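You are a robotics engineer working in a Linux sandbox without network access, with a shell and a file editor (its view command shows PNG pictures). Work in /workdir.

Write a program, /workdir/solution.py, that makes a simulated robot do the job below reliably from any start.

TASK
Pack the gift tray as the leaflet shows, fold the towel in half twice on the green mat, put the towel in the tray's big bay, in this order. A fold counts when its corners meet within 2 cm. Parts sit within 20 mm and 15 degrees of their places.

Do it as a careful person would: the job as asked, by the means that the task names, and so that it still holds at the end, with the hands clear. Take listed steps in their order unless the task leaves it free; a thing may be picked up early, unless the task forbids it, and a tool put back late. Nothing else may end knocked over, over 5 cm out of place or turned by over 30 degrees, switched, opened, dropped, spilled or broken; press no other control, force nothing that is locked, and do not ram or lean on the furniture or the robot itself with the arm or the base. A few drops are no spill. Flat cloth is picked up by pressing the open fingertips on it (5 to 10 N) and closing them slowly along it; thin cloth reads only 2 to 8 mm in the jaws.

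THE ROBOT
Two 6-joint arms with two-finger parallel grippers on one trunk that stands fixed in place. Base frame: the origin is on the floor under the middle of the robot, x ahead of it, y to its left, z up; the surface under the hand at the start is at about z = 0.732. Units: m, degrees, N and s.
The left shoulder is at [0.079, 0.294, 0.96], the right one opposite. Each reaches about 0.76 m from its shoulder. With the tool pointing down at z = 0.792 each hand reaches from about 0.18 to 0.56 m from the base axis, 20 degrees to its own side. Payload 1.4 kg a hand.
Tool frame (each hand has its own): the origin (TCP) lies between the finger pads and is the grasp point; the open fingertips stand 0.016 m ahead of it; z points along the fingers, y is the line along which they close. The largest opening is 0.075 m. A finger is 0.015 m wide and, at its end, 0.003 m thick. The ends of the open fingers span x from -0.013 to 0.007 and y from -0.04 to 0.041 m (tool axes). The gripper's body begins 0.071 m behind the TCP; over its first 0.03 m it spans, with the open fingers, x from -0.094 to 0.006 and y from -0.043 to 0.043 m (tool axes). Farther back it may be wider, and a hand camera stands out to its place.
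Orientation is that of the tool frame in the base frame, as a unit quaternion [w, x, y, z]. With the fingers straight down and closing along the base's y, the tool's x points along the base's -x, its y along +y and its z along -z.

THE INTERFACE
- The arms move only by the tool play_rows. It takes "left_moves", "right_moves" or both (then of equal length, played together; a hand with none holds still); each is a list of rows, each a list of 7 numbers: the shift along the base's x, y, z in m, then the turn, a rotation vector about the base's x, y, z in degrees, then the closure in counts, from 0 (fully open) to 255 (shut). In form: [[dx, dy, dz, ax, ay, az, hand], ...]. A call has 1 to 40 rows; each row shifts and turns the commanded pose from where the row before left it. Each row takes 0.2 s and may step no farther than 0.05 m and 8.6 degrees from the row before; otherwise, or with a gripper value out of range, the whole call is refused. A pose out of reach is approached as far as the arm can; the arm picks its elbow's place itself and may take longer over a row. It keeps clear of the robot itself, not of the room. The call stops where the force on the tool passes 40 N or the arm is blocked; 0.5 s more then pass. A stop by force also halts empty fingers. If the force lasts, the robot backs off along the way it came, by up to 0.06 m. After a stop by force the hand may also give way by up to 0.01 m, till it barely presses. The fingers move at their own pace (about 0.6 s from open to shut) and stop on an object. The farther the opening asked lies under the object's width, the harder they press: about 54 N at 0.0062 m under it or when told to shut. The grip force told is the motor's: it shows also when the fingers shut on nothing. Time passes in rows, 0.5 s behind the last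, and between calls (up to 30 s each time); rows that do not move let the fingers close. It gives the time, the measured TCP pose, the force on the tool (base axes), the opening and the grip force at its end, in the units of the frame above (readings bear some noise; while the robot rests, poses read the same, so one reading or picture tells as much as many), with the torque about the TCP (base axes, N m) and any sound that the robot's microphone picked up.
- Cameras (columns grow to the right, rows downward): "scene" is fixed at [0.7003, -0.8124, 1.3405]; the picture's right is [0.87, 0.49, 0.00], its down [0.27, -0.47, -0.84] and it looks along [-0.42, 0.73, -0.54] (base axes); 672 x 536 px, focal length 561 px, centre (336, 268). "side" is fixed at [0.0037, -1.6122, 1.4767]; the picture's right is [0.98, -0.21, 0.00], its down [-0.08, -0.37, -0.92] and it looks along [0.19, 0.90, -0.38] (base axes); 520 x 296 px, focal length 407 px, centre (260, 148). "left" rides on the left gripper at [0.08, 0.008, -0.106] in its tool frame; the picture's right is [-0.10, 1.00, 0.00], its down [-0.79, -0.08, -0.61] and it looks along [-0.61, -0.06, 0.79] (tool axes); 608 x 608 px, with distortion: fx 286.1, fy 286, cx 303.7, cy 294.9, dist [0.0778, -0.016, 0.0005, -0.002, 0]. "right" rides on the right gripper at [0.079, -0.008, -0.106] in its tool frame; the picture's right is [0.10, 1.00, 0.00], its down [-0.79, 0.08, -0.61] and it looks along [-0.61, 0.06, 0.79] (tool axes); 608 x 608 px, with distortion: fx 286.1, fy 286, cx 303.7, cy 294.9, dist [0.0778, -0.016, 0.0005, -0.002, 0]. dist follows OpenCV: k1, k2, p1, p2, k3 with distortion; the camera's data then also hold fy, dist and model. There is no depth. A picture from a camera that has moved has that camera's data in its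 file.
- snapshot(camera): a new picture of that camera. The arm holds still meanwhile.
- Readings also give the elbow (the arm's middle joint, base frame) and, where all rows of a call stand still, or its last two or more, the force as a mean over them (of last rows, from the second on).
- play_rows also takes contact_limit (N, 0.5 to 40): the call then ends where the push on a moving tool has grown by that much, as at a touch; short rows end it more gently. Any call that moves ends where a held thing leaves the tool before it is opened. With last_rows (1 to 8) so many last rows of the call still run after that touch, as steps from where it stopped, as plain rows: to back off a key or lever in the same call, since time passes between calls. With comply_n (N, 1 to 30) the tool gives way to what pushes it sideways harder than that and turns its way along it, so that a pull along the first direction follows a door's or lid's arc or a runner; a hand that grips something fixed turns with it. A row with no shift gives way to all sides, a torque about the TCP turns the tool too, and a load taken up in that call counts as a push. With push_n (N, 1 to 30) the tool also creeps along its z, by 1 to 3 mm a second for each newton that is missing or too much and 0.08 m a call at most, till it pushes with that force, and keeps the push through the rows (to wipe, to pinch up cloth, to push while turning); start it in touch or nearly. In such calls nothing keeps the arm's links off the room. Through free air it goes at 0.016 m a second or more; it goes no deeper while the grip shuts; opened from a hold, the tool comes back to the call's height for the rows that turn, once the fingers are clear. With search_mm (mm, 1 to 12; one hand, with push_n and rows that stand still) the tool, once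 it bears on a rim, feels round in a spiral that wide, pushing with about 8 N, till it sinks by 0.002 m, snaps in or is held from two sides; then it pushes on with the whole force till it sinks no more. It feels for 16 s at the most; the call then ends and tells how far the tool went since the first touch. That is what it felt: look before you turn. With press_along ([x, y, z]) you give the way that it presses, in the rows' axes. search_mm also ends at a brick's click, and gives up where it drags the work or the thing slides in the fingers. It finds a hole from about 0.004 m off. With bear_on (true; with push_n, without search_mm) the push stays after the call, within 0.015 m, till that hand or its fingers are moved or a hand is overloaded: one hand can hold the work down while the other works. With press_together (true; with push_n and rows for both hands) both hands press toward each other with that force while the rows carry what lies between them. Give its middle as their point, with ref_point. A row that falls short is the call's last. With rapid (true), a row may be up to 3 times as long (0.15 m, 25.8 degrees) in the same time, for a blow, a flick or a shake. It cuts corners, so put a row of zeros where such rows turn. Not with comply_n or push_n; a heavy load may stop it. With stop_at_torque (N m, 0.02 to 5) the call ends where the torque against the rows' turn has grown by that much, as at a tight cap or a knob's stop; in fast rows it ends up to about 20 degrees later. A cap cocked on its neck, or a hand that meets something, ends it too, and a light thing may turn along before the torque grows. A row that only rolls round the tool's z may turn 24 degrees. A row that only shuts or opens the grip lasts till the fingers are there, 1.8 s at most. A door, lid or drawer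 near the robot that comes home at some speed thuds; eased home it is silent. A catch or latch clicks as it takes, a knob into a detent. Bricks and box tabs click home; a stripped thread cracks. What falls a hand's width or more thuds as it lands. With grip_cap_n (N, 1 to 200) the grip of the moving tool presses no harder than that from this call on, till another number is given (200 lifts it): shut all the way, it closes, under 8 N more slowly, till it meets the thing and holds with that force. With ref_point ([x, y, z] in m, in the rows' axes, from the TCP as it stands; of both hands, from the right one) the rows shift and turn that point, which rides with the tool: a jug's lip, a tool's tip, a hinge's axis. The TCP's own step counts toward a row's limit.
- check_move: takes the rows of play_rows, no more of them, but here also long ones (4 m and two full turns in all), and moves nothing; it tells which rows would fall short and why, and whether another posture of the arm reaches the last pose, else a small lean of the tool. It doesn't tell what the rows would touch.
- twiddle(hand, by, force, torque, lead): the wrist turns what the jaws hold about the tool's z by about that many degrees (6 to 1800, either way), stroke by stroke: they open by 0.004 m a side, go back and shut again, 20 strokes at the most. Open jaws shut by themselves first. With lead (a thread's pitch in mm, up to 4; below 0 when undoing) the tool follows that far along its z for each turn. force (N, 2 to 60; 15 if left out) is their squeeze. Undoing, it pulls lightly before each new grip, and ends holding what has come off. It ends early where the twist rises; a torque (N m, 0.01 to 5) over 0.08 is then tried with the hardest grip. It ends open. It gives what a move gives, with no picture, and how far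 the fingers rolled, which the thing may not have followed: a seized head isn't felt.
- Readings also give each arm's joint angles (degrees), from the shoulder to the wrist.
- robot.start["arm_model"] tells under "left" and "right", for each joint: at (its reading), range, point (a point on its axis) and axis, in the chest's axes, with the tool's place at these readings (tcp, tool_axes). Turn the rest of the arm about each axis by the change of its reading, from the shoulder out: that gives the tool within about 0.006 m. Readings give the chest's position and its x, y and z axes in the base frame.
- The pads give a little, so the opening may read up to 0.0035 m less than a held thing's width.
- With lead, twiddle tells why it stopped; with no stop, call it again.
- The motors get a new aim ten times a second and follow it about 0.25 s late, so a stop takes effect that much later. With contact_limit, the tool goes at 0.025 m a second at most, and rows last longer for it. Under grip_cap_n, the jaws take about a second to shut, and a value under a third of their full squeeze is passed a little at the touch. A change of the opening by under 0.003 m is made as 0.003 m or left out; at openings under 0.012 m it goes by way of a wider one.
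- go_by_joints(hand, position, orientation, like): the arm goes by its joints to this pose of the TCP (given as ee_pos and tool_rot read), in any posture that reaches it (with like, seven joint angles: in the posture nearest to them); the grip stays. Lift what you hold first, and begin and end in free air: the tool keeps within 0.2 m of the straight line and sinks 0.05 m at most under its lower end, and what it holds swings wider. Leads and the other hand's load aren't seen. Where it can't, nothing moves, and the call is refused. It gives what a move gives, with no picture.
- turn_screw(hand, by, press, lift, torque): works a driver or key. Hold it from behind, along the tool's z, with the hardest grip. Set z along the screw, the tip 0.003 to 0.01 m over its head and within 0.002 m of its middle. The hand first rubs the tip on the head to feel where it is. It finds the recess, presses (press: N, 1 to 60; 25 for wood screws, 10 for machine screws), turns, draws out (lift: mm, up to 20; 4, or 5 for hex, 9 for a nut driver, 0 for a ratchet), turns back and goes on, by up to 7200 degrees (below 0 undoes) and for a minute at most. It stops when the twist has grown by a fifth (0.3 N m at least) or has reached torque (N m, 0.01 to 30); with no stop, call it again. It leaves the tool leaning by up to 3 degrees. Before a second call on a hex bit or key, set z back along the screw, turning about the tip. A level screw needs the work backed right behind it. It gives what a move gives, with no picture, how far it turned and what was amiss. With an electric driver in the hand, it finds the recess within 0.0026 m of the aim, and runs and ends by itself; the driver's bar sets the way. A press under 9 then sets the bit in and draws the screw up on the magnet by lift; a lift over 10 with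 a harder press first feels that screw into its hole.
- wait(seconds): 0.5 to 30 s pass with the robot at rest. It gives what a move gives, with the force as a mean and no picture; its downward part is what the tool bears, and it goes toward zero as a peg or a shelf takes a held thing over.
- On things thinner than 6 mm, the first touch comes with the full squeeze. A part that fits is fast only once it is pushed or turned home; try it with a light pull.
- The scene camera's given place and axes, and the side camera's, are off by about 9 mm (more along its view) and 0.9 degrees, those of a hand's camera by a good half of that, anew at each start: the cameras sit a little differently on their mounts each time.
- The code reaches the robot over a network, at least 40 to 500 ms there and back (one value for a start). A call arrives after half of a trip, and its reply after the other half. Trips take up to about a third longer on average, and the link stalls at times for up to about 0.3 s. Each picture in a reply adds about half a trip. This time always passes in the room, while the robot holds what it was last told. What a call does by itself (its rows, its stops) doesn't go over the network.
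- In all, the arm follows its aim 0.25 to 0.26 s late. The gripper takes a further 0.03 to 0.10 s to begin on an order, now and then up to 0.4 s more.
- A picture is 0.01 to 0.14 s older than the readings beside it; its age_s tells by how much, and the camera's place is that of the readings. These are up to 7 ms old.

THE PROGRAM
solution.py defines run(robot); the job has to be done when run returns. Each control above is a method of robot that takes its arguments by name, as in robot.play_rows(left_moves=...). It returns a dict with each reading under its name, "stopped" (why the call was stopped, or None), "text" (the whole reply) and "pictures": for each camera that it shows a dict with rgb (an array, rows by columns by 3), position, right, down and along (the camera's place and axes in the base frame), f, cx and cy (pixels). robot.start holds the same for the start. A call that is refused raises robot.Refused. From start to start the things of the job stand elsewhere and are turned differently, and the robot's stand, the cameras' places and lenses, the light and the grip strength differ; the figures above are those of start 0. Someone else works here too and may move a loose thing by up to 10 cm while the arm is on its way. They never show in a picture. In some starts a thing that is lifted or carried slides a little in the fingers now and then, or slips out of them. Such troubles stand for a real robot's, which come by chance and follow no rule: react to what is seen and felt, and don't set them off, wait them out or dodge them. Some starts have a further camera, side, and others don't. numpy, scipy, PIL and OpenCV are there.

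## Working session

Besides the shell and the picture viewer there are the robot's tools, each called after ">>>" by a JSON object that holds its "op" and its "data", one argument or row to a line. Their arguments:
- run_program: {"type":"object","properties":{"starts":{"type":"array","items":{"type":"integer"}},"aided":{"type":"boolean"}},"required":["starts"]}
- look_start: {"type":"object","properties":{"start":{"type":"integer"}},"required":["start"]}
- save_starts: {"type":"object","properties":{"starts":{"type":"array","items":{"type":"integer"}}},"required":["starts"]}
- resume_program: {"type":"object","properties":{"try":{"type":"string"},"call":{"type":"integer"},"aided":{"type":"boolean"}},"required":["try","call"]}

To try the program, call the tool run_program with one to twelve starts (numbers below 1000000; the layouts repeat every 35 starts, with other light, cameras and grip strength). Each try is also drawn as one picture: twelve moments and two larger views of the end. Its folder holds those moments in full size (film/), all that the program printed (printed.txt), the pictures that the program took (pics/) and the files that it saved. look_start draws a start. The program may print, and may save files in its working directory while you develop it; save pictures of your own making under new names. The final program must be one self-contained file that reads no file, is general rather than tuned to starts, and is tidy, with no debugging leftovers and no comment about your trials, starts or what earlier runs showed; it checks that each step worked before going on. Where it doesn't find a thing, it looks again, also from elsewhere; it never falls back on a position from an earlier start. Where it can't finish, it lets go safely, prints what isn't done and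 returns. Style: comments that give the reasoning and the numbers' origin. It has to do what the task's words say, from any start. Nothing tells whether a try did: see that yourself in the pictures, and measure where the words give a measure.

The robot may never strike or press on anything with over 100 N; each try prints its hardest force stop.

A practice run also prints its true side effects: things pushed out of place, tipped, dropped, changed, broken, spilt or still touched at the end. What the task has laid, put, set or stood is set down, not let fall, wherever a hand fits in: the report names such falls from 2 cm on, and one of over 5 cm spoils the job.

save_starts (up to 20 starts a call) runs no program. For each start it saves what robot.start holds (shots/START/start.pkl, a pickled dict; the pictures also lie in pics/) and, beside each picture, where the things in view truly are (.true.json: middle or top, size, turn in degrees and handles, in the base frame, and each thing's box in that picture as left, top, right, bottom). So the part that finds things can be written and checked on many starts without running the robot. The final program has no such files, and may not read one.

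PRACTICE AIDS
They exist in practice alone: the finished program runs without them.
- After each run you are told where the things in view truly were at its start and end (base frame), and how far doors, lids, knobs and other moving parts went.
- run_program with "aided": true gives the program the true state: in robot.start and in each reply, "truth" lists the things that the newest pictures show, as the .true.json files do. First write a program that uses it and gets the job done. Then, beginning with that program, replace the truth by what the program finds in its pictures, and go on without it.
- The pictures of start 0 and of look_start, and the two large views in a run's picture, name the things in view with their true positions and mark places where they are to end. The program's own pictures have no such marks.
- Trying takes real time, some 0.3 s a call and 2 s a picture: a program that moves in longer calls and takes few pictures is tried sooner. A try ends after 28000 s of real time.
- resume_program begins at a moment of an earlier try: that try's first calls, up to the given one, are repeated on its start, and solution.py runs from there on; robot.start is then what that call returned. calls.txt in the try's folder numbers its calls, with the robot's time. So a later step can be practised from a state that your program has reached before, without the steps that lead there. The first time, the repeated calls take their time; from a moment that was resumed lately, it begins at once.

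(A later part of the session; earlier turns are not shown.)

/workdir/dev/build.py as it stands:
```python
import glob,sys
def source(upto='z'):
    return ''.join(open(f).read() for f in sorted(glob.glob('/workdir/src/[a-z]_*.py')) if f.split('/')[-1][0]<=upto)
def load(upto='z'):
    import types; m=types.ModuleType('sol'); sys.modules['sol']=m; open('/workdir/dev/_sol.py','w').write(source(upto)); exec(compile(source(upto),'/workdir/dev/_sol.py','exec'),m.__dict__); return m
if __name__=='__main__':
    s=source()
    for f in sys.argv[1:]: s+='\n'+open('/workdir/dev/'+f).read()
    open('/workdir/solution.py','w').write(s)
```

```bash
cd /workdir; cat src/a_geom.py
```

```text
"""Pack the bath-set gift tray, fold the towel twice and lay it in the tray's big bay.

The readings put a hand up to some degrees off, so the program first calibrates both arms and
their cameras on the mat and the tray, and then plans in true coordinates (m, degrees).
"""
import itertools
import math

import cv2
import numpy as np
from scipy import ndimage

HANDS = ("left", "right")
UP = np.array([0.0, 0.0, 1.0])

# Sizes of the things of the job. Heights are above the floor.
TABLE_Z = 0.730
MAT_Z = 0.732
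MAT_HALF = np.array([0.160, 0.210])
TRAY_HALF = np.array([0.135, 0.185])
TRAY_TOP_Z = 0.766
TRAY_FLOOR_Z = 0.735


class Trouble(Exception):
    """A step of the job could not be done."""


# ---------------------------------------------------------------------------------------------
# Poses and kinematics
# ---------------------------------------------------------------------------------------------

def rotation(vector):
    return cv2.Rodrigues(np.radians(np.asarray(vector, float)))[0]


def rotation_vector(matrix):
    return np.degrees(cv2.Rodrigues(np.ascontiguousarray(matrix))[0].ravel())


def rot_x(angle):
    c, s = math.cos(math.radians(angle)), math.sin(math.radians(angle))
    return np.array([[1, 0, 0], [0, c, -s], [0, s, c]])


def rot_y(angle):
    c, s = math.cos(math.radians(angle)), math.sin(math.radians(angle))
    return np.array([[c, 0, s], [0, 1, 0], [-s, 0, c]])


def rot_z(angle):
    c, s = math.cos(math.radians(angle)), math.sin(math.radians(angle))
    return np.array([[c, -s, 0], [s, c, 0], [0, 0, 1]])


def wrap(angle, period=360.0):
    return (angle + period / 2) % period - period / 2


def unit(vector):
    return vector / np.maximum(np.linalg.norm(vector, axis=-1, keepdims=True), 1e-12)


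def pose(position, axes=None):
    result = np.eye(4)
    result[:3, 3] = position
    if axes is not None:
        result[:3, :3] = axes
    return result


def flat_pose(x, y, z, yaw):
    return pose((x, y, z), rot_z(yaw))


def yaw_of(frame):
    return math.degrees(math.atan2(frame[1, 0], frame[0, 0]))


def inverse(frame):
    return pose(-frame[:3, :3].T @ frame[:3, 3], frame[:3, :3].T)


def carry(frame, points):
    """Points given in a frame, in that frame's parent."""
    return np.asarray(points, float) @ frame[:3, :3].T + frame[:3, 3]


def shifted(frame, shift):
    return pose(frame[:3, 3] + shift, frame[:3, :3])


def blend(a, b, share):
    turn = rotation(share * rotation_vector(b[:3, :3] @ a[:3, :3].T))
    return pose(a[:3, 3] + share * (b[:3, 3] - a[:3, 3]), turn @ a[:3, :3])


def gap(a, b):
    """Distance and angle between two poses."""
    return (np.linalg.norm(b[:3, 3] - a[:3, 3]),
            np.linalg.norm(rotation_vector(b[:3, :3] @ a[:3, :3].T)))


def tool_axes(heading, tilt, bank=0.0):
    """Fingers down, the camera looking towards `heading`, the fingers tilted that way by `tilt`.

    Without bank the closing line stays level, so both fingertips are equally high.
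    """
    return rot_z(heading) @ rot_y(-tilt) @ rot_x(bank) @ np.diag([-1.0, 1.0, -1.0])


# Link lengths and joint ranges as arm_model gives them (its locked third joint is left out).
SHOULDER_OFFSET, UPPER_ARM, FOREARM, WRIST_LINK = 0.020, 0.2640, 0.2522, 0.0740
FOREARM_BEND = 13.75
TCP_FROM_WRIST = np.array([0.0437, 0.0, 0.1663])
JOINT_RANGE = np.array([[-148, 173], [-88, 118], [2, 175], [-88, 88], [2, 178], [-118, 118]], float)
MIRROR = {"left": -1.0, "right": 1.0}
ARM_BASE = {"left": np.array([0.06, 0.30, 0.96]), "right": np.array([0.06, -0.30, 0.96])}


def arm_chain(hand, joints):
    """The tool's pose, a point on each joint's axis, and each joint's axis."""
    side = MIRROR[hand]
    plane = rot_z(side * joints[0])
    shoulder = ARM_BASE[hand] + plane[:, 0] * SHOULDER_OFFSET
    elbow = shoulder + plane @ rot_y(joints[1])[:, 2] * UPPER_ARM
    pitch = elbow + plane @ rot_y(joints[1] + joints[2] - FOREARM_BEND)[:, 2] * FOREARM
    link = plane @ rot_y(joints[1] + joints[2] + joints[3])
    wrist = pitch + link[:, 2] * WRIST_LINK
    axes = link @ rot_x(side * (joints[4] - 90)) @ rot_z(side * joints[5])
    across = plane[:, 1]
    return (pose(wrist + axes @ TCP_FROM_WRIST, axes),
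            np.array([ARM_BASE[hand], shoulder, elbow, pitch, wrist, wrist]),
            np.array([side * UP, across, across, across, side * link[:, 0], side * axes[:, 2]]))


def solve_arm(hand, tool):
    """The joint angles (elbow up) for a tool pose; None if it is too far away."""
    side = MIRROR[hand]
    wrist = tool[:3, 3] - tool[:3, :3] @ TCP_FROM_WRIST - ARM_BASE[hand]
    bearing = math.degrees(math.atan2(wrist[1], wrist[0]))
    axes = rot_z(-bearing) @ tool[:3, :3]
    pitch = math.degrees(math.atan2(axes[0, 2], axes[2, 2])) % 360
    swing = -math.degrees(math.asin(min(1.0, max(-1.0, axes[1, 2]))))
    roll = yaw_of((rot_y(pitch) @ rot_x(swing)).T @ axes)
    out = (math.hypot(wrist[0], wrist[1]) - SHOULDER_OFFSET
           - WRIST_LINK * math.sin(math.radians(pitch)))
    up = wrist[2] - WRIST_LINK * math.cos(math.radians(pitch))
    cosine = (out ** 2 + up ** 2 - UPPER_ARM ** 2 - FOREARM ** 2) / (2 * UPPER_ARM * FOREARM)
    if abs(cosine) > 1:
        return None
    bend = math.acos(cosine)
    shoulder = math.degrees(math.atan2(out, up) - math.atan2(
        FOREARM * math.sin(bend), UPPER_ARM + FOREARM * cosine))
    elbow = math.degrees(bend) + FOREARM_BEND
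    return np.array([side * bearing, shoulder, elbow, pitch - shoulder - elbow,
                     90 + side * swing, side * roll])


def joint_room(joints):
    """Degrees to the nearest joint limit; an elbow within 10 degrees of straight counts as one."""
    if joints is None:
        return -math.inf
    return min((joints - JOINT_RANGE[:, 0]).min(), (JOINT_RANGE[:, 1] - joints).min(),
               joints[2] - FOREARM_BEND - 10)


def gravity_torques(tool, points, axes):
    """Rough torque of the arm's own weight about each joint (N m), from masses of a light arm."""
    masses = np.array([1.2, 0.5, 0.6, 0.4, 0.4, 0.7])
    places = np.array([(points[1] + points[2]) / 2, points[2], (points[2] + points[3]) / 2,
                       points[3], points[4], points[4] + tool[:3, :3] @ (0.01, 0.0, 0.07)])
    beyond = np.arange(6) >= np.array([0, 0, 2, 4, 5, 5])[:, None]
    lever = (beyond * masses) @ places - (beyond @ masses)[:, None] * points
    return 9.81 * (lever[:, 0] * axes[:, 1] - lever[:, 1] * axes[:, 0])


# One finger, seen from the side and from the camera (tool axes, stereo from two openings):
# for each z, the x of its flaring far edge and its thickness. Its near edge is straight.
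FINGER_NEAR_X = 0.0055
FINGERTIP_Z = 0.016
FINGER_Z = np.array([16, 10, 2, -4, -9, -14, -20, -26, -34, -42, -49, -55, -60]) * 1e-3
FINGER_FAR_X = np.array([-6, -10.5, -18.5, -24, -28.5, -33.5, -38, -44, -53, -64, -77, -90, -92]) * 1e-3
FINGER_THICKNESS = np.array([3.2, 3.9, 5.3, 6.4, 7.3, 8.6, 10.3, 12.8, 16.3, 19.0, 21.8, 23.6, 24]) * 1e-3
FINGER_PAD = 0.001      # the visible inner face lies this far behind the opening that is read
OPEN = 0.075


def finger_points(opening, side):
    """Corners of one finger's cross-sections: (section, corner, xyz), outer corners first."""
    inner = np.full_like(FINGER_Z, side * (opening / 2 + FINGER_PAD))
    outer = side * (opening / 2 + FINGER_THICKNESS)
    near = np.full_like(FINGER_Z, FINGER_NEAR_X)
    return np.stack([np.c_[near, outer, FINGER_Z], np.c_[FINGER_FAR_X, outer, FINGER_Z],
                     np.c_[FINGER_FAR_X, inner, FINGER_Z], np.c_[near, inner, FINGER_Z]], axis=1)
```

```bash
cd /workdir; cat src/b_calib.py
```

```text
# ---------------------------------------------------------------------------------------------
# Pictures
# ---------------------------------------------------------------------------------------------

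def sample(image, pixels):
    """Bilinear values of an image at a two-dimensional array of pixel positions."""
    pixels = pixels.astype(np.float32)
    return cv2.remap(image, pixels[..., 0], pixels[..., 1], cv2.INTER_LINEAR,
                     borderMode=cv2.BORDER_CONSTANT)


def disc(radius):
    return cv2.getStructuringElement(cv2.MORPH_ELLIPSE, (2 * radius + 1, 2 * radius + 1))


def grown(mask, radius):
    return cv2.dilate(mask.astype(np.uint8), disc(radius)) > 0


def opened(mask, radius):
    return cv2.morphologyEx(mask.astype(np.uint8), cv2.MORPH_OPEN, disc(radius)) > 0


def fill_hull(image, pixels, value):
    hull = cv2.convexHull(np.round(np.clip(pixels, -2000, 4000) * 16).astype(np.int32))
    cv2.fillConvexPoly(image, hull, value, cv2.LINE_8, 4)


def outline_points(colours, inside, outside, least_area):
    """Points, to a fraction of a pixel, where a region of one kind borders on another."""
    inside = opened(inside, 1).astype(np.uint8)
    height, width = inside.shape
    steps = np.arange(-4, 4.01, 0.5)
    found = [np.zeros((0, 2))]
    for contour in cv2.findContours(inside, cv2.RETR_LIST, cv2.CHAIN_APPROX_NONE)[0]:
        if cv2.contourArea(contour) < least_area:
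            continue
        points = contour[:, 0].astype(float)
        along = unit(np.roll(points, -5, 0) - np.roll(points, 5, 0))
        points, normals = points[::3], np.c_[-along[::3, 1], along[::3, 0]]
        keep = (points.min(1) > 7) & (points[:, 0] < width - 8) & (points[:, 1] < height - 8)
        beside = np.round(points + 5 * normals).astype(int)
        keep[keep] = outside[beside[keep, 1], beside[keep, 0]]
        points, normals = points[keep], normals[keep]
        if not len(points):
            continue
        # The edge lies where the share of the inner colour along the normal adds up to.
        values = sample(colours, points[:, None] + normals[:, None] * steps[:, None])
        outer = values[:, -2:].mean(1)
        step = values[:, :2].mean(1) - outer
        share = np.einsum("nkc,nc->nk", values - outer[:, None], step)
        share = np.clip(share / ((step ** 2).sum(1)[:, None] + 1e-6), 0, 1)
        found.append(points + normals * (share.sum(1) * 0.5 - 4.25)[:, None])
    return np.vstack(found)


class View:
    """One picture with its lens and its place; for a hand camera also the arm's state."""

    def __init__(self, picture, hand=None, joints=None, slack=None, opening=None):
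        self.rgb = picture["rgb"]
        self.height, self.width = self.rgb.shape[:2]
        self.focus = np.array([picture["f"], picture.get("fy", picture["f"])], float)
        self.centre = np.array([picture["cx"], picture["cy"]], float)
        self.distortion = np.array(picture.get("dist", np.zeros(5)), float)
        u, _, v = np.linalg.svd(np.array([picture[k] for k in ("right", "down", "along")]).T)
        self.camera = pose(picture["position"], u @ v)
        self.hand, self.joints, self.slack, self.opening = hand, joints, slack, opening
        self.tool = None
        self.clear = np.ones((self.height, self.width), bool)    # not hidden by the own hand
        self.classify(np.ones(3))

    def classify(self, gains):
        """Sort the pixels by colour shares, which shade and exposure leave alone."""
        self.colours = cv2.GaussianBlur(self.rgb.astype(np.float32), (0, 0), 1.0)
        self.colours = self.colours * gains.astype(np.float32) + 4     # 4 calms the dark pixels
        self.brightness = self.colours.sum(2)
        self.shares = self.colours / self.brightness[..., None]
        r, g, b = np.moveaxis(self.shares, 2, 0)
        self.green = (g - r > 0.04) & (g - b > 0.02)
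        self.wood = (g - b > 0.075) & (r - g > 0.035)
        self.table = (r - g > 0.05) & (g - b < 0.045)
        self.blue = (b - r > 0.07) & (b > g)

    def pixels_of(self, local):
        """Pixels of points in the camera's frame; those behind it land far outside."""
        x, y = np.moveaxis(local[..., :2] / np.maximum(local[..., 2:], 1e-4), -1, 0)
        k1, k2, p1, p2, k3 = self.distortion
        r2 = np.minimum(x * x + y * y, 2.6)      # the lens model ends at the picture's corners
        radial = 1 + r2 * (k1 + r2 * (k2 + r2 * k3))
        xc, yc = np.clip(x, -1.6, 1.6), np.clip(y, -1.6, 1.6)
        bent = np.stack([x * radial + 2 * p1 * xc * yc + p2 * (r2 + 2 * xc * xc),
                         y * radial + p1 * (r2 + 2 * yc * yc) + 2 * p2 * xc * yc], -1)
        return bent * self.focus + self.centre

    def project(self, points):
        return self.pixels_of((np.asarray(points, float) - self.camera[:3, 3]) @ self.camera[:3, :3])

    def rays(self, pixels):
        """Directions through pixels, in the camera's frame, scaled to a depth of 1."""
        pixels = np.asarray(pixels, float).reshape(-1, 2)
        rays = np.c_[(pixels - self.centre) / self.focus, np.ones(len(pixels))]
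        for _ in range(6):
            rays[:, :2] += (pixels - self.pixels_of(rays)) / self.focus / 1.1
        return rays

    def on_plane(self, pixels, z):
        rays = self.rays(pixels) @ self.camera[:3, :3].T
        depth = (z - self.camera[2, 3]) / np.minimum(rays[:, 2:], -1e-3)
        return self.camera[:3, 3] + rays * depth

    def mask_hand(self, mount):
        """Mark what the fingers and the gripper's body hide."""
        hidden = np.zeros((self.height, self.width), np.uint8)
        to_camera = inverse(mount)
        for side in (-1, 1):
            finger = self.pixels_of(carry(to_camera, finger_points(self.opening, side)))
            for first in range(0, len(finger) - 1, 3):
                fill_hull(hidden, finger[first:first + 4].reshape(-1, 2), 1)
        # Everything below the fingers' bases in the picture is the gripper, or of no use.
        edge = [(FINGER_NEAR_X, y, -0.053) for y in np.linspace(-0.11, 0.11, 12)]
        below = np.vstack([self.pixels_of(carry(to_camera, edge)),
                           [(2 * self.width, 2 * self.height), (-self.width, 2 * self.height)]])
        cv2.fillPoly(hidden, [np.round(below).astype(np.int32)], 1)
        self.clear = ~grown(hidden, 3)

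    def fixture_edges(self):
        """Rays along the outlines of the mat and of the tray."""
        table = self.table & self.clear
        mat = outline_points(self.colours, self.green & self.clear, table, 300)
        tray = outline_points(self.colours, self.wood & self.clear,
                              table | (self.green & self.clear), 3000)
        return self.rays(mat), self.rays(tray)


class Grid:
    """A map of the table top as an array with x along its rows and y along its columns."""

    def __init__(self, low, high, cell):
        self.low, self.cell = np.array(low, float), cell
        xs, ys = (np.arange(a, b, cell) for a, b in zip(low, high))
        self.points = np.stack(np.meshgrid(xs, ys, indexing="ij"), -1)
        self.shape = self.points.shape[:2]

    def lookup(self, view, z):
        """The pixel of every cell at height z."""
        return view.project(np.dstack([self.points, np.full(self.shape, z)]))

    def gather(self, views, z, layer):
        """Per cell, the sum over the views of layer(view) where the cell is in sight."""
        return sum(sample((layer(view) * view.clear).astype(np.float32), self.lookup(view, z))
                   for view in views)

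    def index(self, points):
        cells = np.round((np.asarray(points)[..., :2] - self.low) / self.cell).astype(int)
        return (np.clip(cells[..., 0], 0, self.shape[0] - 1),
                np.clip(cells[..., 1], 0, self.shape[1] - 1))

    def local(self, frame):
        """The cells' x and y in a frame that lies flat."""
        return (self.points - frame[:2, 3]) @ frame[:2, :2]


TABLE_GRID = Grid((0.0, -0.95), (1.0, 0.85), 0.005)


def find_rectangle(evidence, half):
    """The place (x, y, yaw) of a rectangle of known size that covers the most evidence."""
    reach = int(np.linalg.norm(half) / TABLE_GRID.cell) + 1
    offsets = np.stack(np.mgrid[-reach:reach + 1, -reach:reach + 1], -1) * TABLE_GRID.cell
    best = (-math.inf, None)
    for yaw in range(-88, 92, 4):
        inside = (np.abs(offsets @ rot_z(yaw)[:2, :2]) <= half).all(-1).astype(np.float32)
        score = cv2.filter2D(np.clip(evidence, -1, 1), -1, inside / inside.sum(),
                             borderType=cv2.BORDER_CONSTANT)
        cell = np.unravel_index(score.argmax(), score.shape)
        if score[cell] > best[0]:
            best = (score[cell], np.append(TABLE_GRID.points[cell], yaw))
    return best


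# ---------------------------------------------------------------------------------------------
# Calibration
# ---------------------------------------------------------------------------------------------

# Per arm: joint offsets (degrees), sag (degrees per N m), turn (degrees) and shift (mm) of its
# base, turn and shift of the camera on its mount. Typical values and spreads of this robot:
OFFSET, SAG, BASE_TURN, BASE_SHIFT = slice(0, 6), slice(6, 12), slice(12, 15), slice(15, 18)
MOUNT_TURN, MOUNT_SHIFT, MOUNT = slice(18, 21), slice(21, 24), slice(18, 24)
ARM_TYPICAL = np.array([0] * 6 + [0, 0.04, 0.1, 0.65, 1.0, 0] + [0, -0.8, 0] + [0] * 9, float)
ARM_SPREAD = np.array([0.8, 1.2, 1.2, 2.5, 2.0, 1.2] + [0.01, 0.08, 0.15, 0.5, 0.6, 0.5]
                      + [0.3, 0.5, 0.3] + [8, 4, 4] + [0.6] * 3 + [5, 5, 9], float)
BACKLASH = np.array([0.12, 0.07, 0.03, 0.02, 0.04, 0.03])    # degrees that a joint trails
JOINT_SCATTER = 0.06    # degrees per joint that this model leaves unexplained
EDGE_NOISE = 1.2        # px; far above the scatter, as neighbouring edge points err together


def nominal_mount(hand):
    """The hand camera's pose in the tool frame, as the robot's description gives it."""
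    side = MIRROR[hand]
    along = unit(np.array([-0.609, 0.060 * side, 0.791]))
    right = unit(np.cross(along, np.cross([0.098 * side, 0.995, 0.0], along)))
    return pose((0.0795, -0.0077 * side, -0.1063), np.c_[right, np.cross(along, right), along])


def moved_mount(hand, change):
    mount = nominal_mount(hand)
    return pose(mount[:3, 3] + change[3:] * 1e-3, rotation(change[:3]) @ mount[:3, :3])


def fit_mount(hand, views):
    """Find the camera on its mount from the outline of the open fingers in its own pictures.

    Averaged over the views, the background is a coloured blur and the fingers stay dark grey.
    Returns the mount's turn and shift, and their covariance.
    """
    view = views[0]
    image = np.mean([3 * v.colours.max(2) - 2 * v.colours.min(2) for v in views], axis=0)
    image = np.log(image).astype(np.float32)
    starts, ends = [], []
    for side in (-1, 1):
        finger = finger_points(OPEN, side)
        # Round the silhouette: up the near outer edge, over the tip, down the far inner edge.
        line = np.vstack([finger[10::-1, 0], finger[:1, 3], finger[:7, 2]])[::side]
        for a, b in zip(line, line[1:]):
            count = 1 + int(np.linalg.norm(b - a) / 0.002)
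            starts += [a + (b - a) * (k + 0.4) / count for k in range(count)]
            ends += [a + (b - a) * (k + 0.6) / count for k in range(count)]

    def outline(change):
        to_camera = inverse(moved_mount(hand, change))
        a, b = (view.pixels_of(carry(to_camera, points)) for points in (starts, ends))
        along = unit(b - a)
        return (a + b) / 2, np.c_[-along[:, 1], along[:, 0]]

    def contrast(shift):
        points, normals = outline(np.r_[0, 0, 0, shift])
        values = sample(image, points[:, None] + normals[:, None] * np.array([[-4], [4]]))
        return np.clip(values[:, 1] - values[:, 0], -0.5, 0.5).mean()

    # The mount is mostly off along the view, so search that way farthest.
    axes = nominal_mount(hand)[:3, :3]
    shifts = itertools.product(np.arange(-15, 16, 2.5), np.arange(-15, 16, 2.5), range(-28, 29, 4))
    change = np.r_[0, 0, 0, max((axes @ shift for shift in shifts), key=contrast)]
    prior = np.diag(ARM_SPREAD[MOUNT] ** -2)
    for reach in (7, 5, 3, 2, 2):
        points, normals = outline(change)
        steps = np.arange(-reach, reach + 0.01, 0.5)
        rise = np.diff(np.exp(sample(image, points[:, None] + normals[:, None] * steps[:, None])))
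        weights = np.maximum(rise - 0.4 * rise.max(1, keepdims=True), 0) + 1e-9
        misses = weights @ (steps[1:] - 0.25) / weights.sum(1)
        slopes = np.array([((outline(change + 0.01 * e)[0] - points) * normals).sum(1) / 0.01
                           for e in np.eye(6)]).T
        trust = 1 / (1 + (2 * misses / reach) ** 2) / 2.0 ** 2
        information = slopes.T @ (slopes * trust[:, None]) + prior
        change = change + np.linalg.solve(information, slopes.T @ (trust * misses) - prior @ change)
    return change, np.linalg.inv(information)


def outline_misses(camera, rays, place, half, heights):
    """By how many pixels rays pass outside the silhouette of an upright box at (x, y, yaw)."""
    rays = rays @ camera[:3, :3].T
    sides = []
    for z in heights:
        depth = (z - camera[2, 3]) / np.minimum(rays[:, 2:], -1e-3)
        local = (camera[:2, 3] + rays[:, :2] * depth - place[:2]) @ rot_z(place[2])[:2, :2]
        sides.append(np.c_[local - half, -local - half] / depth)
    return 286 * np.min(sides, axis=0).max(1)


class Calibration:
    """What is known of both arms' errors and of where the mat and the tray lie.

    Every picture that shows their outlines refines it, as in a Kalman filter.
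    """
    ARM = {"left": slice(0, 24), "right": slice(24, 48)}
    MAT, TRAY = slice(48, 51), slice(51, 54)      # x and y in mm, yaw in degrees

    def __init__(self):
        self.state = np.r_[ARM_TYPICAL, ARM_TYPICAL, np.zeros(6)]
        self.covariance = np.diag(np.r_[ARM_SPREAD, ARM_SPREAD, [40, 40, 8] * 2] ** 2)

    def place(self, which):
        return self.state[which] * (1e-3, 1e-3, 1)

    @property
    def mat(self):
        x, y, yaw = self.place(self.MAT)
        return flat_pose(x, y, MAT_Z, yaw)

    @property
    def tray(self):
        x, y, yaw = self.place(self.TRAY)
        return flat_pose(x, y, TRAY_FLOOR_Z, yaw)

    def reset(self, which, values, covariance):
        self.state[which] = values
        self.covariance[which, :] = self.covariance[:, which] = 0
        self.covariance[which, which] = covariance

    def set_mount(self, hand, change, covariance):
        first = self.ARM[hand].start
        self.reset(slice(first + MOUNT.start, first + MOUNT.stop), change, covariance)

    def mount(self, hand):
        return moved_mount(hand, self.state[self.ARM[hand]][MOUNT])

    def base(self, hand):
        errors = self.state[self.ARM[hand]]
        turn = rotation(errors[BASE_TURN])
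        return pose(ARM_BASE[hand] - turn @ ARM_BASE[hand] + errors[BASE_SHIFT] * 1e-3, turn)

    def joint_errors(self, hand, joints):
        errors = self.state[self.ARM[hand]]
        return errors[OFFSET] + errors[SAG] * gravity_torques(*arm_chain(hand, joints))

    def true_tool(self, hand, joints, slack=0.0):
        """Where the tool truly is at these joint readings."""
        true_joints = joints + self.joint_errors(hand, joints) + slack
        return self.base(hand) @ arm_chain(hand, true_joints)[0]

    def joints_for(self, hand, tool):
        """The joint readings at which the tool truly has this pose; None if out of reach."""
        joints = solve_arm(hand, inverse(self.base(hand)) @ tool)
        return None if joints is None else joints - self.joint_errors(hand, joints)

    def locate(self, view, scatter=0.0):
        view.tool = self.true_tool(view.hand, view.joints, view.slack + scatter)
        view.camera = view.tool @ self.mount(view.hand)

    def camera_slopes(self, view):
        """How each error of the arm turns (degrees) and shifts (mm) the view's camera."""
        chain = arm_chain(view.hand, view.joints)

        def turns(axes, points):
            return np.c_[axes, np.cross(axes, view.camera[:3, 3] - points) * math.radians(1e3)].T

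        def shifts(axes):
            return np.c_[np.zeros((3, 3)), axes].T

        joints, tool = turns(chain[2], chain[1]), view.tool[:3, :3].T
        return np.hstack([joints, joints * gravity_torques(*chain),
                          turns(np.eye(3), ARM_BASE[view.hand]), shifts(np.eye(3)),
                          turns(tool, view.camera[:3, 3]), shifts(tool)])

    def misses(self, view, edges, change=np.zeros(12)):
        """Misses of the mat's and the tray's outline, after a change of camera and places."""
        camera = pose(view.camera[:3, 3] + change[3:6] * 1e-3,
                      rotation(change[:3]) @ view.camera[:3, :3])
        mat, tray = (self.place(which) + step * (1e-3, 1e-3, 1)
                     for which, step in ((self.MAT, change[6:9]), (self.TRAY, change[9:])))
        return (outline_misses(camera, edges[0], mat, MAT_HALF, [MAT_Z]),
                outline_misses(camera, edges[1], tray, TRAY_HALF, [TABLE_Z, TRAY_TOP_Z]))

    def refine(self, views, tolerances):
        """Fit the state to the outlines in the views, with ever tighter tolerances (px).

        Returns the remaining misses on the mat and on the tray.
        """
        edges = [view.fixture_edges() for view in views]
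        size = len(self.state)
        before = np.r_[self.state, np.zeros(6 * len(views))]
        prior = np.eye(len(before)) / JOINT_SCATTER ** 2
        prior[:size, :size] = np.linalg.inv(self.covariance)
        estimate = before.copy()
        for tolerance in tolerances:
            information, pull = prior.copy(), prior @ (before - estimate)
            for k, view in enumerate(views):
                own = slice(size + 6 * k, size + 6 * k + 6)
                self.locate(view, estimate[own])
                misses = np.concatenate(self.misses(view, edges[k]))
                slopes = np.array([np.concatenate(self.misses(view, edges[k], 0.01 * e)) - misses
                                   for e in np.eye(12)]).T / 0.01
                trust = 1 / (1 + (misses / tolerance) ** 2) ** 2
                trust /= max(EDGE_NOISE, tolerance / 2) ** 2
                link = np.zeros((12, len(before)))
                link[:6, self.ARM[view.hand]] = self.camera_slopes(view)
                link[:6, own] = link[:6, self.ARM[view.hand]][:, OFFSET]
                link[6:, self.MAT.start:size] = np.eye(6)
                information += link.T @ (slopes.T @ (slopes * trust[:, None])) @ link
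                pull -= link.T @ (slopes.T @ (trust * misses))
            estimate = estimate + np.linalg.solve(information, pull)
            self.state = estimate[:size].copy()
        self.covariance = np.linalg.inv(information)[:size, :size]
        for k, view in enumerate(views):
            self.locate(view, estimate[size + 6 * k:size + 6 * k + 6])
        misses = [self.misses(view, edge) for view, edge in zip(views, edges)]
        return [np.abs(np.concatenate(kind)) for kind in zip(*misses)]
```

```bash
cd /workdir; cat dev/mot.py; cat dev/e2.py; cat dev/e1.py; cat dev/t_cal.py; cat tools_list.py; python3 tools_list.py | head -80
```

```text
class Bot:
    def __init__(s,robot):
        s.robot=robot; s.r=robot.start; s.log=[]
        s.cmd={h:(np.array(s.r[h+'_ee_pos']),mat(s.r[h+'_tool_rot'])) for h in SG}
        s.grip={h:0 for h in SG}
    def play(s,h,poses,grips=None,**kw):
        p0,R0=s.cmd[h]; rows=[]
        for i,(p,R) in enumerate(poses):
            if grips is not None: s.grip[h]=grips[i]
            rows.append([float(v) for v in list(p-p0)+list(rv(R@R0.T))]+[s.grip[h]]); p0,R0=p,R
        for i in range(0,len(rows),40):
            s.r=r=s.robot.play_rows(**{h+'_moves':rows[i:i+40]},**kw)
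            if r['stopped']: break
        s.cmd[h]=(p0,R0)
        pm,Rm=np.array(r[h+'_ee_pos']),mat(r[h+'_tool_rot'])
        out('%.1f'%r['t'],h,p0.round(3),'err',((pm-p0)*1000).round(1),rv(Rm@R0.T).round(1),'q',np.delete(r[h+'_joint angles'],2),'F',r[h+'_contact_force'],'w',r[h+'_gripper_width'],r[h+'_grasp_force'],r['stopped'] or '')
        if r['stopped']: s.cmd[h]=(pm,Rm)
        return r
    def goto(s,h,p,R,step=0.035,**kw):
        q0=ik(h,*s.cmd[h]); q1=ik(h,np.array(p),R); assert margin(q1)>0,(p,q1)
        n=2
        while True:
            P=[fk(h,q0+(q1-q0)*(k/n)) for k in range(n+1)]
            if max(np.linalg.norm(a[0]-b[0]) for a,b in zip(P,P[1:]))<step and max(np.linalg.norm(rv(a[1]@b[1].T)) for a,b in zip(P,P[1:]))<7.5: break
            n+=1
        return s.play(h,P[1:]+[P[-1]],**kw)
    def line(s,h,p,R=None,step=0.02,hold=1,**kw):
        p0,R0=s.cmd[h]; R=R0 if R is None else R; d=np.array(p)-p0; v=rv(R@R0.T)
        n=int(max(np.linalg.norm(d)/step,np.linalg.norm(v)/6))+1
        P=[(p0+d*k/n,Rot.from_rotvec(v*k/n,degrees=True).as_matrix()@R0) for k in range(1,n+1)]
        return s.play(h,P+[P[-1]]*hold,**kw)
    def setgrip(s,h,g,n=1,**kw):
        g0=s.grip[h]
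        return s.play(h,[s.cmd[h]]*n,[int(g0+(g-g0)*(k+1)/n) for k in range(n)],**kw)
    def snap(s,c):
        r=s.robot.snapshot(camera=c); p=dict(r['pictures'][c]); p['cam']=c; p['truth']=r.get('truth')
        p['read']={k:v for k,v in s.r.items() if k not in('pictures','truth','text')}; s.log.append(p); return p
    def save(s):
        import pickle; pickle.dump(s.log,open('log.pkl','wb'))
def truth(r):
    T=r['truth']; T=T['things'] if isinstance(T,dict) else T
    return {t['name']:t for t in T}
def out(*a):
    with open('out.txt','a') as f: print(*a,file=f)
import time
def run(robot):
    b=Bot(robot); T=truth(robot.start); m=np.array(T['green mat']['top'])
    b.goto('left',[0.33,0.33,0.95],DOWN)
    b.goto('right',[0.33,-0.13,0.79],Rz(80)@Ry(15)@DOWN)
    for g in (0,85,170,255,0):
        b.setgrip('right',g); b.snap('right')
    # look at the right hand with the left one
    b.goto('right',[0.36,-0.08,0.83],DOWN)
    b.goto('left',[0.38,0.12,0.84],Rz(-90)@Ry(-35)@DOWN); b.snap('left'); b.snap('scene')
    b.goto('right',[0.36,-0.12,0.83],Rz(90)@DOWN); b.snap('left'); b.snap('scene')
    b.goto('right',[0.36,-0.12,0.83],Rz(-80)@DOWN); b.snap('left'); b.snap('scene')
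    b.goto('left',[0.33,0.33,0.95],DOWN)
    t=time.time()
    b.goto('right',[0.43,-0.2,0.78],Ry(-15)@DOWN)
    b.setgrip('right',85)
    b.line('right',[0.43,-0.2,0.735],contact_limit=5); b.snap('right')
    b.setgrip('right',85,n=5,push_n=7); b.snap('right')
    b.setgrip('right',255,n=10,push_n=7); b.setgrip('right',255); b.snap('right')
    p=np.array(b.r['right_ee_pos'])
    b.line('right',p+[0,0,0.04]); b.snap('right'); 
    b.line('right',p+[0,0.05,0.1]); b.snap('right'); out(b.snap('scene')['truth'])
    out(time.time()-t)
    b.save()
def run(robot):
    b=Bot(robot); T=truth(robot.start); m=np.array(T['green mat']['top']); rng=np.random.default_rng(int(m[0]*1000+500+m[1]*100))
    b.goto('left',[0.33,0.33,0.95],DOWN)
    for h in ('right','left'):
        n=0
        while n<14:
            if h=='right': p=np.array([m[0]+rng.uniform(-.1,.13),m[1]+rng.uniform(-.55,0),rng.uniform(.84,1.0)])
            else: p=np.array([m[0]+rng.uniform(-.1,.15),m[1]+rng.uniform(0,.2),rng.uniform(.84,1.0)])
            R=Rz(rng.uniform(-60,60))@Ry(rng.uniform(-15,30))@Rx(rng.uniform(-20,20))@DOWN
            q=ik(h,p,R)
            if margin(q)<5: continue
            if fk(h,q,True)[5][0]>m[0]+0.17: continue
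            cam=p+R@[.08,0,-.106]; d=R@[-.25,0,.97]; g=cam+d*(0.732-cam[2])/d[2]
            if abs(g[0]-m[0])>0.13 or g[1]>m[1]+.2 or g[1]<m[1]-.55 or cam[0]<0.2: continue
            b.goto(h,p,R); b.snap(h); n+=1
        if h=='right': b.goto('right',[0.3,-0.42,0.95],DOWN)
    b.goto('left',[0.33,0.33,0.95],DOWN)
    if 'leaflet' in T:
        L=T['leaflet']; c=np.array(L['centre']); a=L['yaw']+90
        for back,z,t in ((0.17,0.90,-35),(0.13,0.87,-25)):
            p=c+Rz(a)@[-back,-0.14,0]; p[2]=z
            b.goto('right',p,Rz(a)@Ry(t)@DOWN); b.snap('right')
    b.save()
import os; os.environ['OMP_NUM_THREADS']='1'
import build,pickle,time; build.load('b'); from sol import *
np.set_printoptions(linewidth=220,suppress=True)
ims=[]
for s in (0,6,3):
    L=pickle.load(open(f'../runs/005_start{s}/log.pkl','rb'))[:-2]; V=[]; last={}
    for p in L:
        h=p['cam']; q=np.delete(p['read'][h+'_joint angles'],2); sl=-BACKLASH*np.sign(q-last.get(h,q)); last[h]=q
        V.append(View(p,h,q,sl,0.075))
    C=Calibration(); t=time.time()
    for h in HANDS:
        vs=[v for v in V if v.hand==h][:8]; ch,cov=fit_mount(h,vs); C.set_mount(h,ch,cov); print(h,ch.round(1),np.sqrt(np.diag(cov)).round(1))
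        im=np.mean([v.rgb for v in vs],0).astype(np.uint8); im=cv2.resize((255*(im/255)**.6).astype(np.uint8),None,fx=2,fy=2)
        for side in (-1,1):
            for u in vs[0].pixels_of(carry(inverse(C.mount(h)),finger_points(OPEN,side)))[:,[0,2]].reshape(-1,2): cv2.circle(im,tuple(np.round(u*2+.5).astype(int)),1,(255,255,0),-1)
        ims.append(im[460:820,300:950])
    for v in V: v.mask_hand(C.mount(v.hand)); C.locate(v)
    sc,m=find_rectangle(TABLE_GRID.gather(V,MAT_Z,lambda v:v.green*1.-v.table),MAT_HALF); sc2,tr=find_rectangle(TABLE_GRID.gather(V,.75,lambda v:v.wood*1.-v.table-v.green),TRAY_HALF); print(sc,m,sc2,tr)
    C.state[48:]=np.r_[m*[1e3,1e3,1],tr*[1e3,1e3,1]]
    ms=C.refine(V,(30,30,20,15,10,6,4,3,2,1.5,1,1,1)); print([np.percentile(m,[50,80]).round(2) for m in ms],C.state[48:].round(1),time.time()-t)
    for h in HANDS: print(C.state[C.ARM[h]].round(1))
cv2.imwrite('../pics/m.png',np.vstack([np.hstack(ims[i::2]) for i in (0,1)])[:,:,::-1])
import json,glob,pickle,sys,os
for s in range(40):
    if not os.path.exists(f'shots/{s}'): continue
    d=pickle.load(open(f'shots/{s}/start.pkl','rb'))
    T={}
    for f in glob.glob(f'shots/{s}/pics/*.true.json'):
        for t in json.load(open(f))['things']: T[t['name']]=t
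    def g(n):
        t=T.get(n)
        if not t: return '-'
        c=t.get('centre',t.get('top'))
        return '%.2f %5.2f %4d'%(c[0],c[1],t.get('yaw',0))
    print('%2d'%s,len(d['pictures']),'|'.join(g(n) for n in ['gift tray','green mat','leaflet','blue left-foot slide','blue right-foot slide','soap bar','nail brush','bubble bath']), [n for n in T if n not in ['gift tray','green mat','leaflet','blue left-foot slide','blue right-foot slide','soap bar','nail brush','bubble bath','towel',"tray's big bay"]], d['pictures']['scene']['position'].round(2))
 0 4 0.34 -0.49  -90|0.34 -0.07  -90|0.66 -0.15  -82|0.27  0.33   97|0.29  0.21  -92|0.55  0.34   80|0.41  0.31  -90|0.65  0.12   -3 [] [ 0.7  -0.81  1.34]
 1 4 0.40 -0.49  -90|0.40 -0.07  -90|0.72 -0.29 -101|0.31  0.32 -104|0.32  0.19  -96|0.71  0.07  -62|0.46  0.22  149|0.56  0.22  -27 [] [ 0.02 -0.01  1.48]
 2 4 -|0.40 -0.01  -90|-|0.41  0.40  -91|0.31  0.29   97|0.61  0.27 -153|0.45  0.24  -88|0.60  0.18  -93 [] [ 0.7  -1.    1.64]
 3 4 0.34 -0.29  -90|0.34  0.14  -90|0.67  0.04  -99|0.29  0.52   84|0.26  0.39  -97|0.45  0.46  -72|0.48  0.54   82|0.59  0.33   44 [] [ 0.78 -0.48  1.44]
 4 4 0.40 -0.49  -90|0.40 -0.07  -90|-|0.39  0.33   77|0.32  0.21  -89|0.67  0.29  -77|0.51  0.20   87|0.66  0.13  -45 [] [ 0.05 -1.09  1.56]
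 5 4 0.45 -0.34  -90|0.45  0.09  -90|-|0.43  0.48   65|0.35  0.35  -92|0.64  0.41  170|0.67  0.50   59|0.57  0.34  -60 [] [ 0.55 -0.69  1.41]
 6 4 0.40 -0.44  -90|0.40 -0.01  -90|0.70 -0.23  -96|0.43  0.40   94|0.31  0.28  -97|0.58  0.15  169|0.68  0.28   91|0.58  0.30   97 [] [ 0.66 -0.66  1.51]
 7 4 -|0.45 -0.01  -90|-|0.39  0.35   88|0.37  0.24  -93|0.67  0.23  135|0.40  0.44   90|0.68  0.14   74 [] [ 0.6  -0.71  1.45]
 8 4 -|0.34 -0.07  -90|0.65 -0.18  -94|0.28  0.32   87|0.27  0.20  -81|0.45  0.23 -102|0.46  0.33  126|0.56  0.28 -118 [] [ 0.7  -0.63  1.52]
 9 4 -|0.40 -0.01  -90|-|0.37  0.40 -113|0.36  0.27  -85|0.67  0.42   80|0.64  0.34   75|0.56  0.22 -112 [] [ 0.66 -0.62  1.6 ]
10 4 -|0.40 -0.07  -90|-|0.29  0.37 -124|0.33  0.20  -86|0.61  0.22  -51|0.44  0.34   28|0.60  0.34  105 [] [ 0.67 -0.75  1.45]
11 4 0.34 -0.39  -90|0.34  0.04  -90|0.63 -0.14  -97|0.26  0.42   81|0.26  0.29  -89|0.61  0.19 -132|0.47  0.49   85|0.47  0.28  113 [] [ 0.68 -0.62  1.45]
12 4 0.40 -0.29  -90|0.40  0.14  -90|-|0.35  0.52   93|0.32  0.41  -93|0.62  0.40   55|0.63  0.55 -110|0.35  0.60  131 [] [ 0.21 -0.66  1.36]
13 4 -|0.45 -0.01  -90|-|0.35  0.43   99|0.45  0.28   92|0.67  0.28  174|0.56  0.41   43|0.64  0.41 -140 [] [ 0.09 -1.03  1.59]
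14 4 -|0.45 -0.01  -90|-|0.45  0.40   83|0.42  0.26  -91|0.72  0.23  -22|0.63  0.36  144|0.57  0.29  179 [] [ 0.19 -0.73  1.41]
15 4 -|0.45 -0.01  -90|-|0.36  0.38   74|0.39  0.25  -92|0.55  0.41  110|0.64  0.28   24|0.66  0.18   13 [] [ 0.06 -1.4   1.75]
16 4 0.40 -0.44  -90|0.40 -0.01  -90|0.69 -0.21 -102|0.32  0.40 -104|0.32  0.26 -106|0.61  0.41  -92|0.49  0.42   44|0.68  0.29  -63 [] [-0.26 -0.5   1.43]
17 4 -|0.40 -0.01  -90|-|0.31  0.38   94|0.31  0.26 -103|0.68  0.28  113|0.53  0.34  100|0.46  0.28 -155 [] [ 0.12 -0.72  1.44]
18 4 -|0.45 -0.07  -90|-|0.39  0.35   86|0.36  0.22  -96|0.55  0.34   -1|0.61  0.24 -143|0.52  0.24 -169 [] [ 0.86 -0.44  1.59]
19 4 -|0.49  0.04  -90|-|0.43  0.40   87|0.43  0.29  -91|0.61  0.36  -97|0.73  0.46    3|0.48  0.49   53 [] [ 0.55 -0.62  1.63]
20 4 -|0.45 -0.07  -90|-|0.40  0.31   87|0.36  0.19  -92|0.75  0.24  -20|0.41  0.39    1|0.55  0.25  -85 [] [ 0.93 -0.51  1.57]
21 4 0.49 -0.44  -90|0.49 -0.01  -90|-|0.41  0.35   88|0.43  0.25  -92|0.76  0.21  -59|0.65  0.31   73|0.36  0.43  175 [] [ 0.76 -0.74  1.97]
22 4 -|0.40 -0.01  -90|-|0.34  0.37   99|0.37  0.25  -98|0.64  0.40   29|0.65  0.30 -124|0.54  0.41  178 [] [ 0.54 -0.86  1.36]
23 4 -|0.49  0.09  -90|-|0.45  0.45   90|0.43  0.35  -92|0.77  0.28   59|0.65  0.36  -54|0.51  0.53  -95 [] [ 0.48 -0.54  1.6 ]
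24 4 0.40 -0.29  -90|0.40  0.14  -90|-|0.63  0.44  -68|0.33  0.44  -90|0.69  0.59 -115|0.54  0.55  170|0.32  0.54 -175 [] [ 0.64 -0.37  1.71]
25 4 -|0.45 -0.07  -90|-|0.41  0.35   84|0.44  0.20  -92|0.67  0.18   -6|0.58  0.32  -62|0.65  0.27   36 [] [ 0.34 -0.84  1.36]
26 4 0.45 -0.39  -90|0.45  0.04  -90|-|0.37  0.45   78|0.40  0.30  -95|0.54  0.48   -7|0.57  0.32   56|0.71  0.25  -88 [] [ 0.77 -0.63  1.47]
27 4 0.40 -0.29  -90|0.40  0.14  -90|-|0.34  0.56  -71|0.27  0.42  -99|0.44  0.41   13|0.62  0.45 -132|0.61  0.32   57 [] [ 0.87 -0.15  1.67]
28 4 -|0.45  0.04  -90|-|0.38  0.40   96|0.36  0.30  -88|0.53  0.38 -108|0.51  0.49 -176|0.61  0.31  -35 [] [ 0.47 -0.77  1.41]
29 4 0.45 -0.39  -90|0.45  0.04  -90|-|0.42  0.43  112|0.39  0.29  -92|0.74  0.29  -66|0.57  0.32 -164|0.65  0.27 -135 [] [ 0.8  -0.84  1.77]
30 4 0.45 -0.39  -90|0.45  0.04  -90|-|0.39  0.40   89|0.39  0.29  -91|0.64  0.28 -130|0.55  0.47    4|0.53  0.33  -24 [] [ 0.82 -0.86  1.7 ]
31 4 -|0.45 -0.01  -90|-|0.41  0.37   72|0.40  0.24  -96|0.62  0.23  155|0.71  0.40  -24|0.54  0.26  -85 [] [ 0.64 -0.82  1.4 ]
32 4 0.40 -0.44  -90|0.40 -0.01  -90|0.67 -0.34  -91|0.32  0.39  100|0.40  0.26  -96|0.68  0.14   19|0.55  0.31  166|0.51  0.42  179 [] [ 0.85 -0.73  1.37]
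33 4 0.34 -0.29  -90|0.34  0.14  -90|-|0.29  0.54   73|0.29  0.41  -99|0.46  0.47  -29|0.44  0.56  134|0.61  0.30   58 [] [ 0.66 -0.42  1.62]
34 4 -|0.34 -0.01  -90|-|0.30  0.41  122|0.26  0.24  -93|0.56  0.11  -62|0.56  0.42  -52|0.49  0.34  -27 [] [ 0.8  -1.01  1.6 ]
35 4 -|0.34 -0.07  -90|0.66 -0.15  -82|0.27  0.33   97|0.29  0.21  -92|0.55  0.34   80|0.41  0.31  -90|0.65  0.12   -3 [] [ 0.76 -1.12  1.51]
36 4 0.40 -0.49  -90|0.40 -0.07  -90|-|0.31  0.32 -104|0.32  0.19  -96|0.71  0.07  -62|0.46  0.22  149|0.56  0.22  -27 [] [-0.43 -1.32  1.74]
37 4 0.40 -0.44  -90|0.40 -0.01  -90|0.68 -0.30  -91|0.41  0.40  -91|0.31  0.29   97|0.61  0.27 -153|0.45  0.24  -88|0.60  0.18  -93 [] [ 0.81 -0.43  1.61]
38 4 0.34 -0.29  -90|0.34  0.14  -90|0.67  0.04  -99|0.29  0.52   84|0.26  0.39  -97|0.45  0.46  -72|0.48  0.54   82|0.59  0.33   44 [] [ 0.64 -0.47  1.55]
39 4 0.40 -0.49  -90|0.40 -0.07  -90|-|0.39  0.33   77|0.32  0.21  -89|0.67  0.29  -77|0.51  0.20   87|0.66  0.13  -45 [] [ 0.89 -0.35  1.64]
```

View /workdir/start0/pics/000_scene.png

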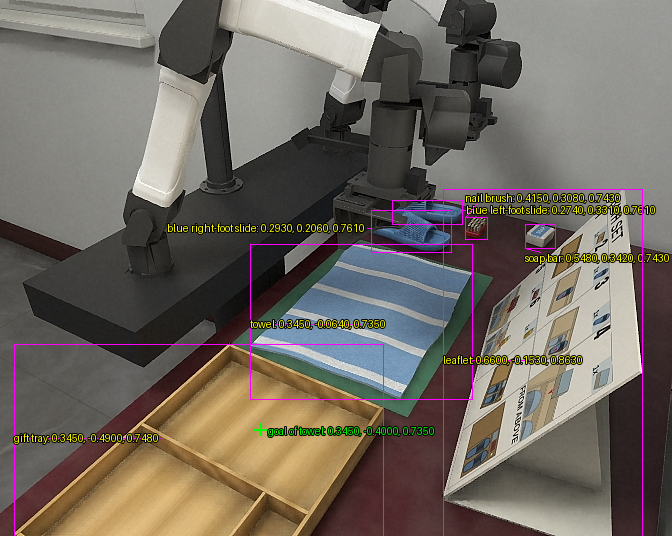

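```bash
cd /workdir; ls pics | head -50; ls runs/005_start0 runs/005_start0/pics | head -60; python3 - <<'E'
import pickle,cv2,numpy as np
L=pickle.load(open('runs/005_start0/log.pkl','rb'))
ims=[cv2.resize(p['rgb'],None,fx=1.5,fy=1.5,interpolation=cv2.INTER_CUBIC) for p in L[-2:]]
cv2.imwrite('pics/m.png',np.hstack(ims)[:,:,::-1])
E
```

```text
leaf.png
m.png
sc0.png
sc1.png
runs/005_start0:
calls.txt
film
film.png
log.pkl
pics
printed.txt
solution.py

runs/005_start0/pics:
000_left.json
000_left.png
000_right.json
000_right.png
000_scene.json
000_scene.png
000_side.json
000_side.png
003_right.json
003_right.png
006_right.json
006_right.png
008_right.json
008_right.png
011_right.json
011_right.png
013_right.json
013_right.png
015_right.json
015_right.png
018_right.json
018_right.png
020_right.json
020_right.png
023_right.json
023_right.png
025_right.json
025_right.png
028_right.json
028_right.png
030_right.json
030_right.png
033_right.json
033_right.png
035_right.json
035_right.png
039_left.json
039_left.png
041_left.json
041_left.png
044_left.json
044_left.png
046_left.json
046_left.png
049_left.json
049_left.png
051_left.json
051_left.png
054_left.json
054_left.png
```

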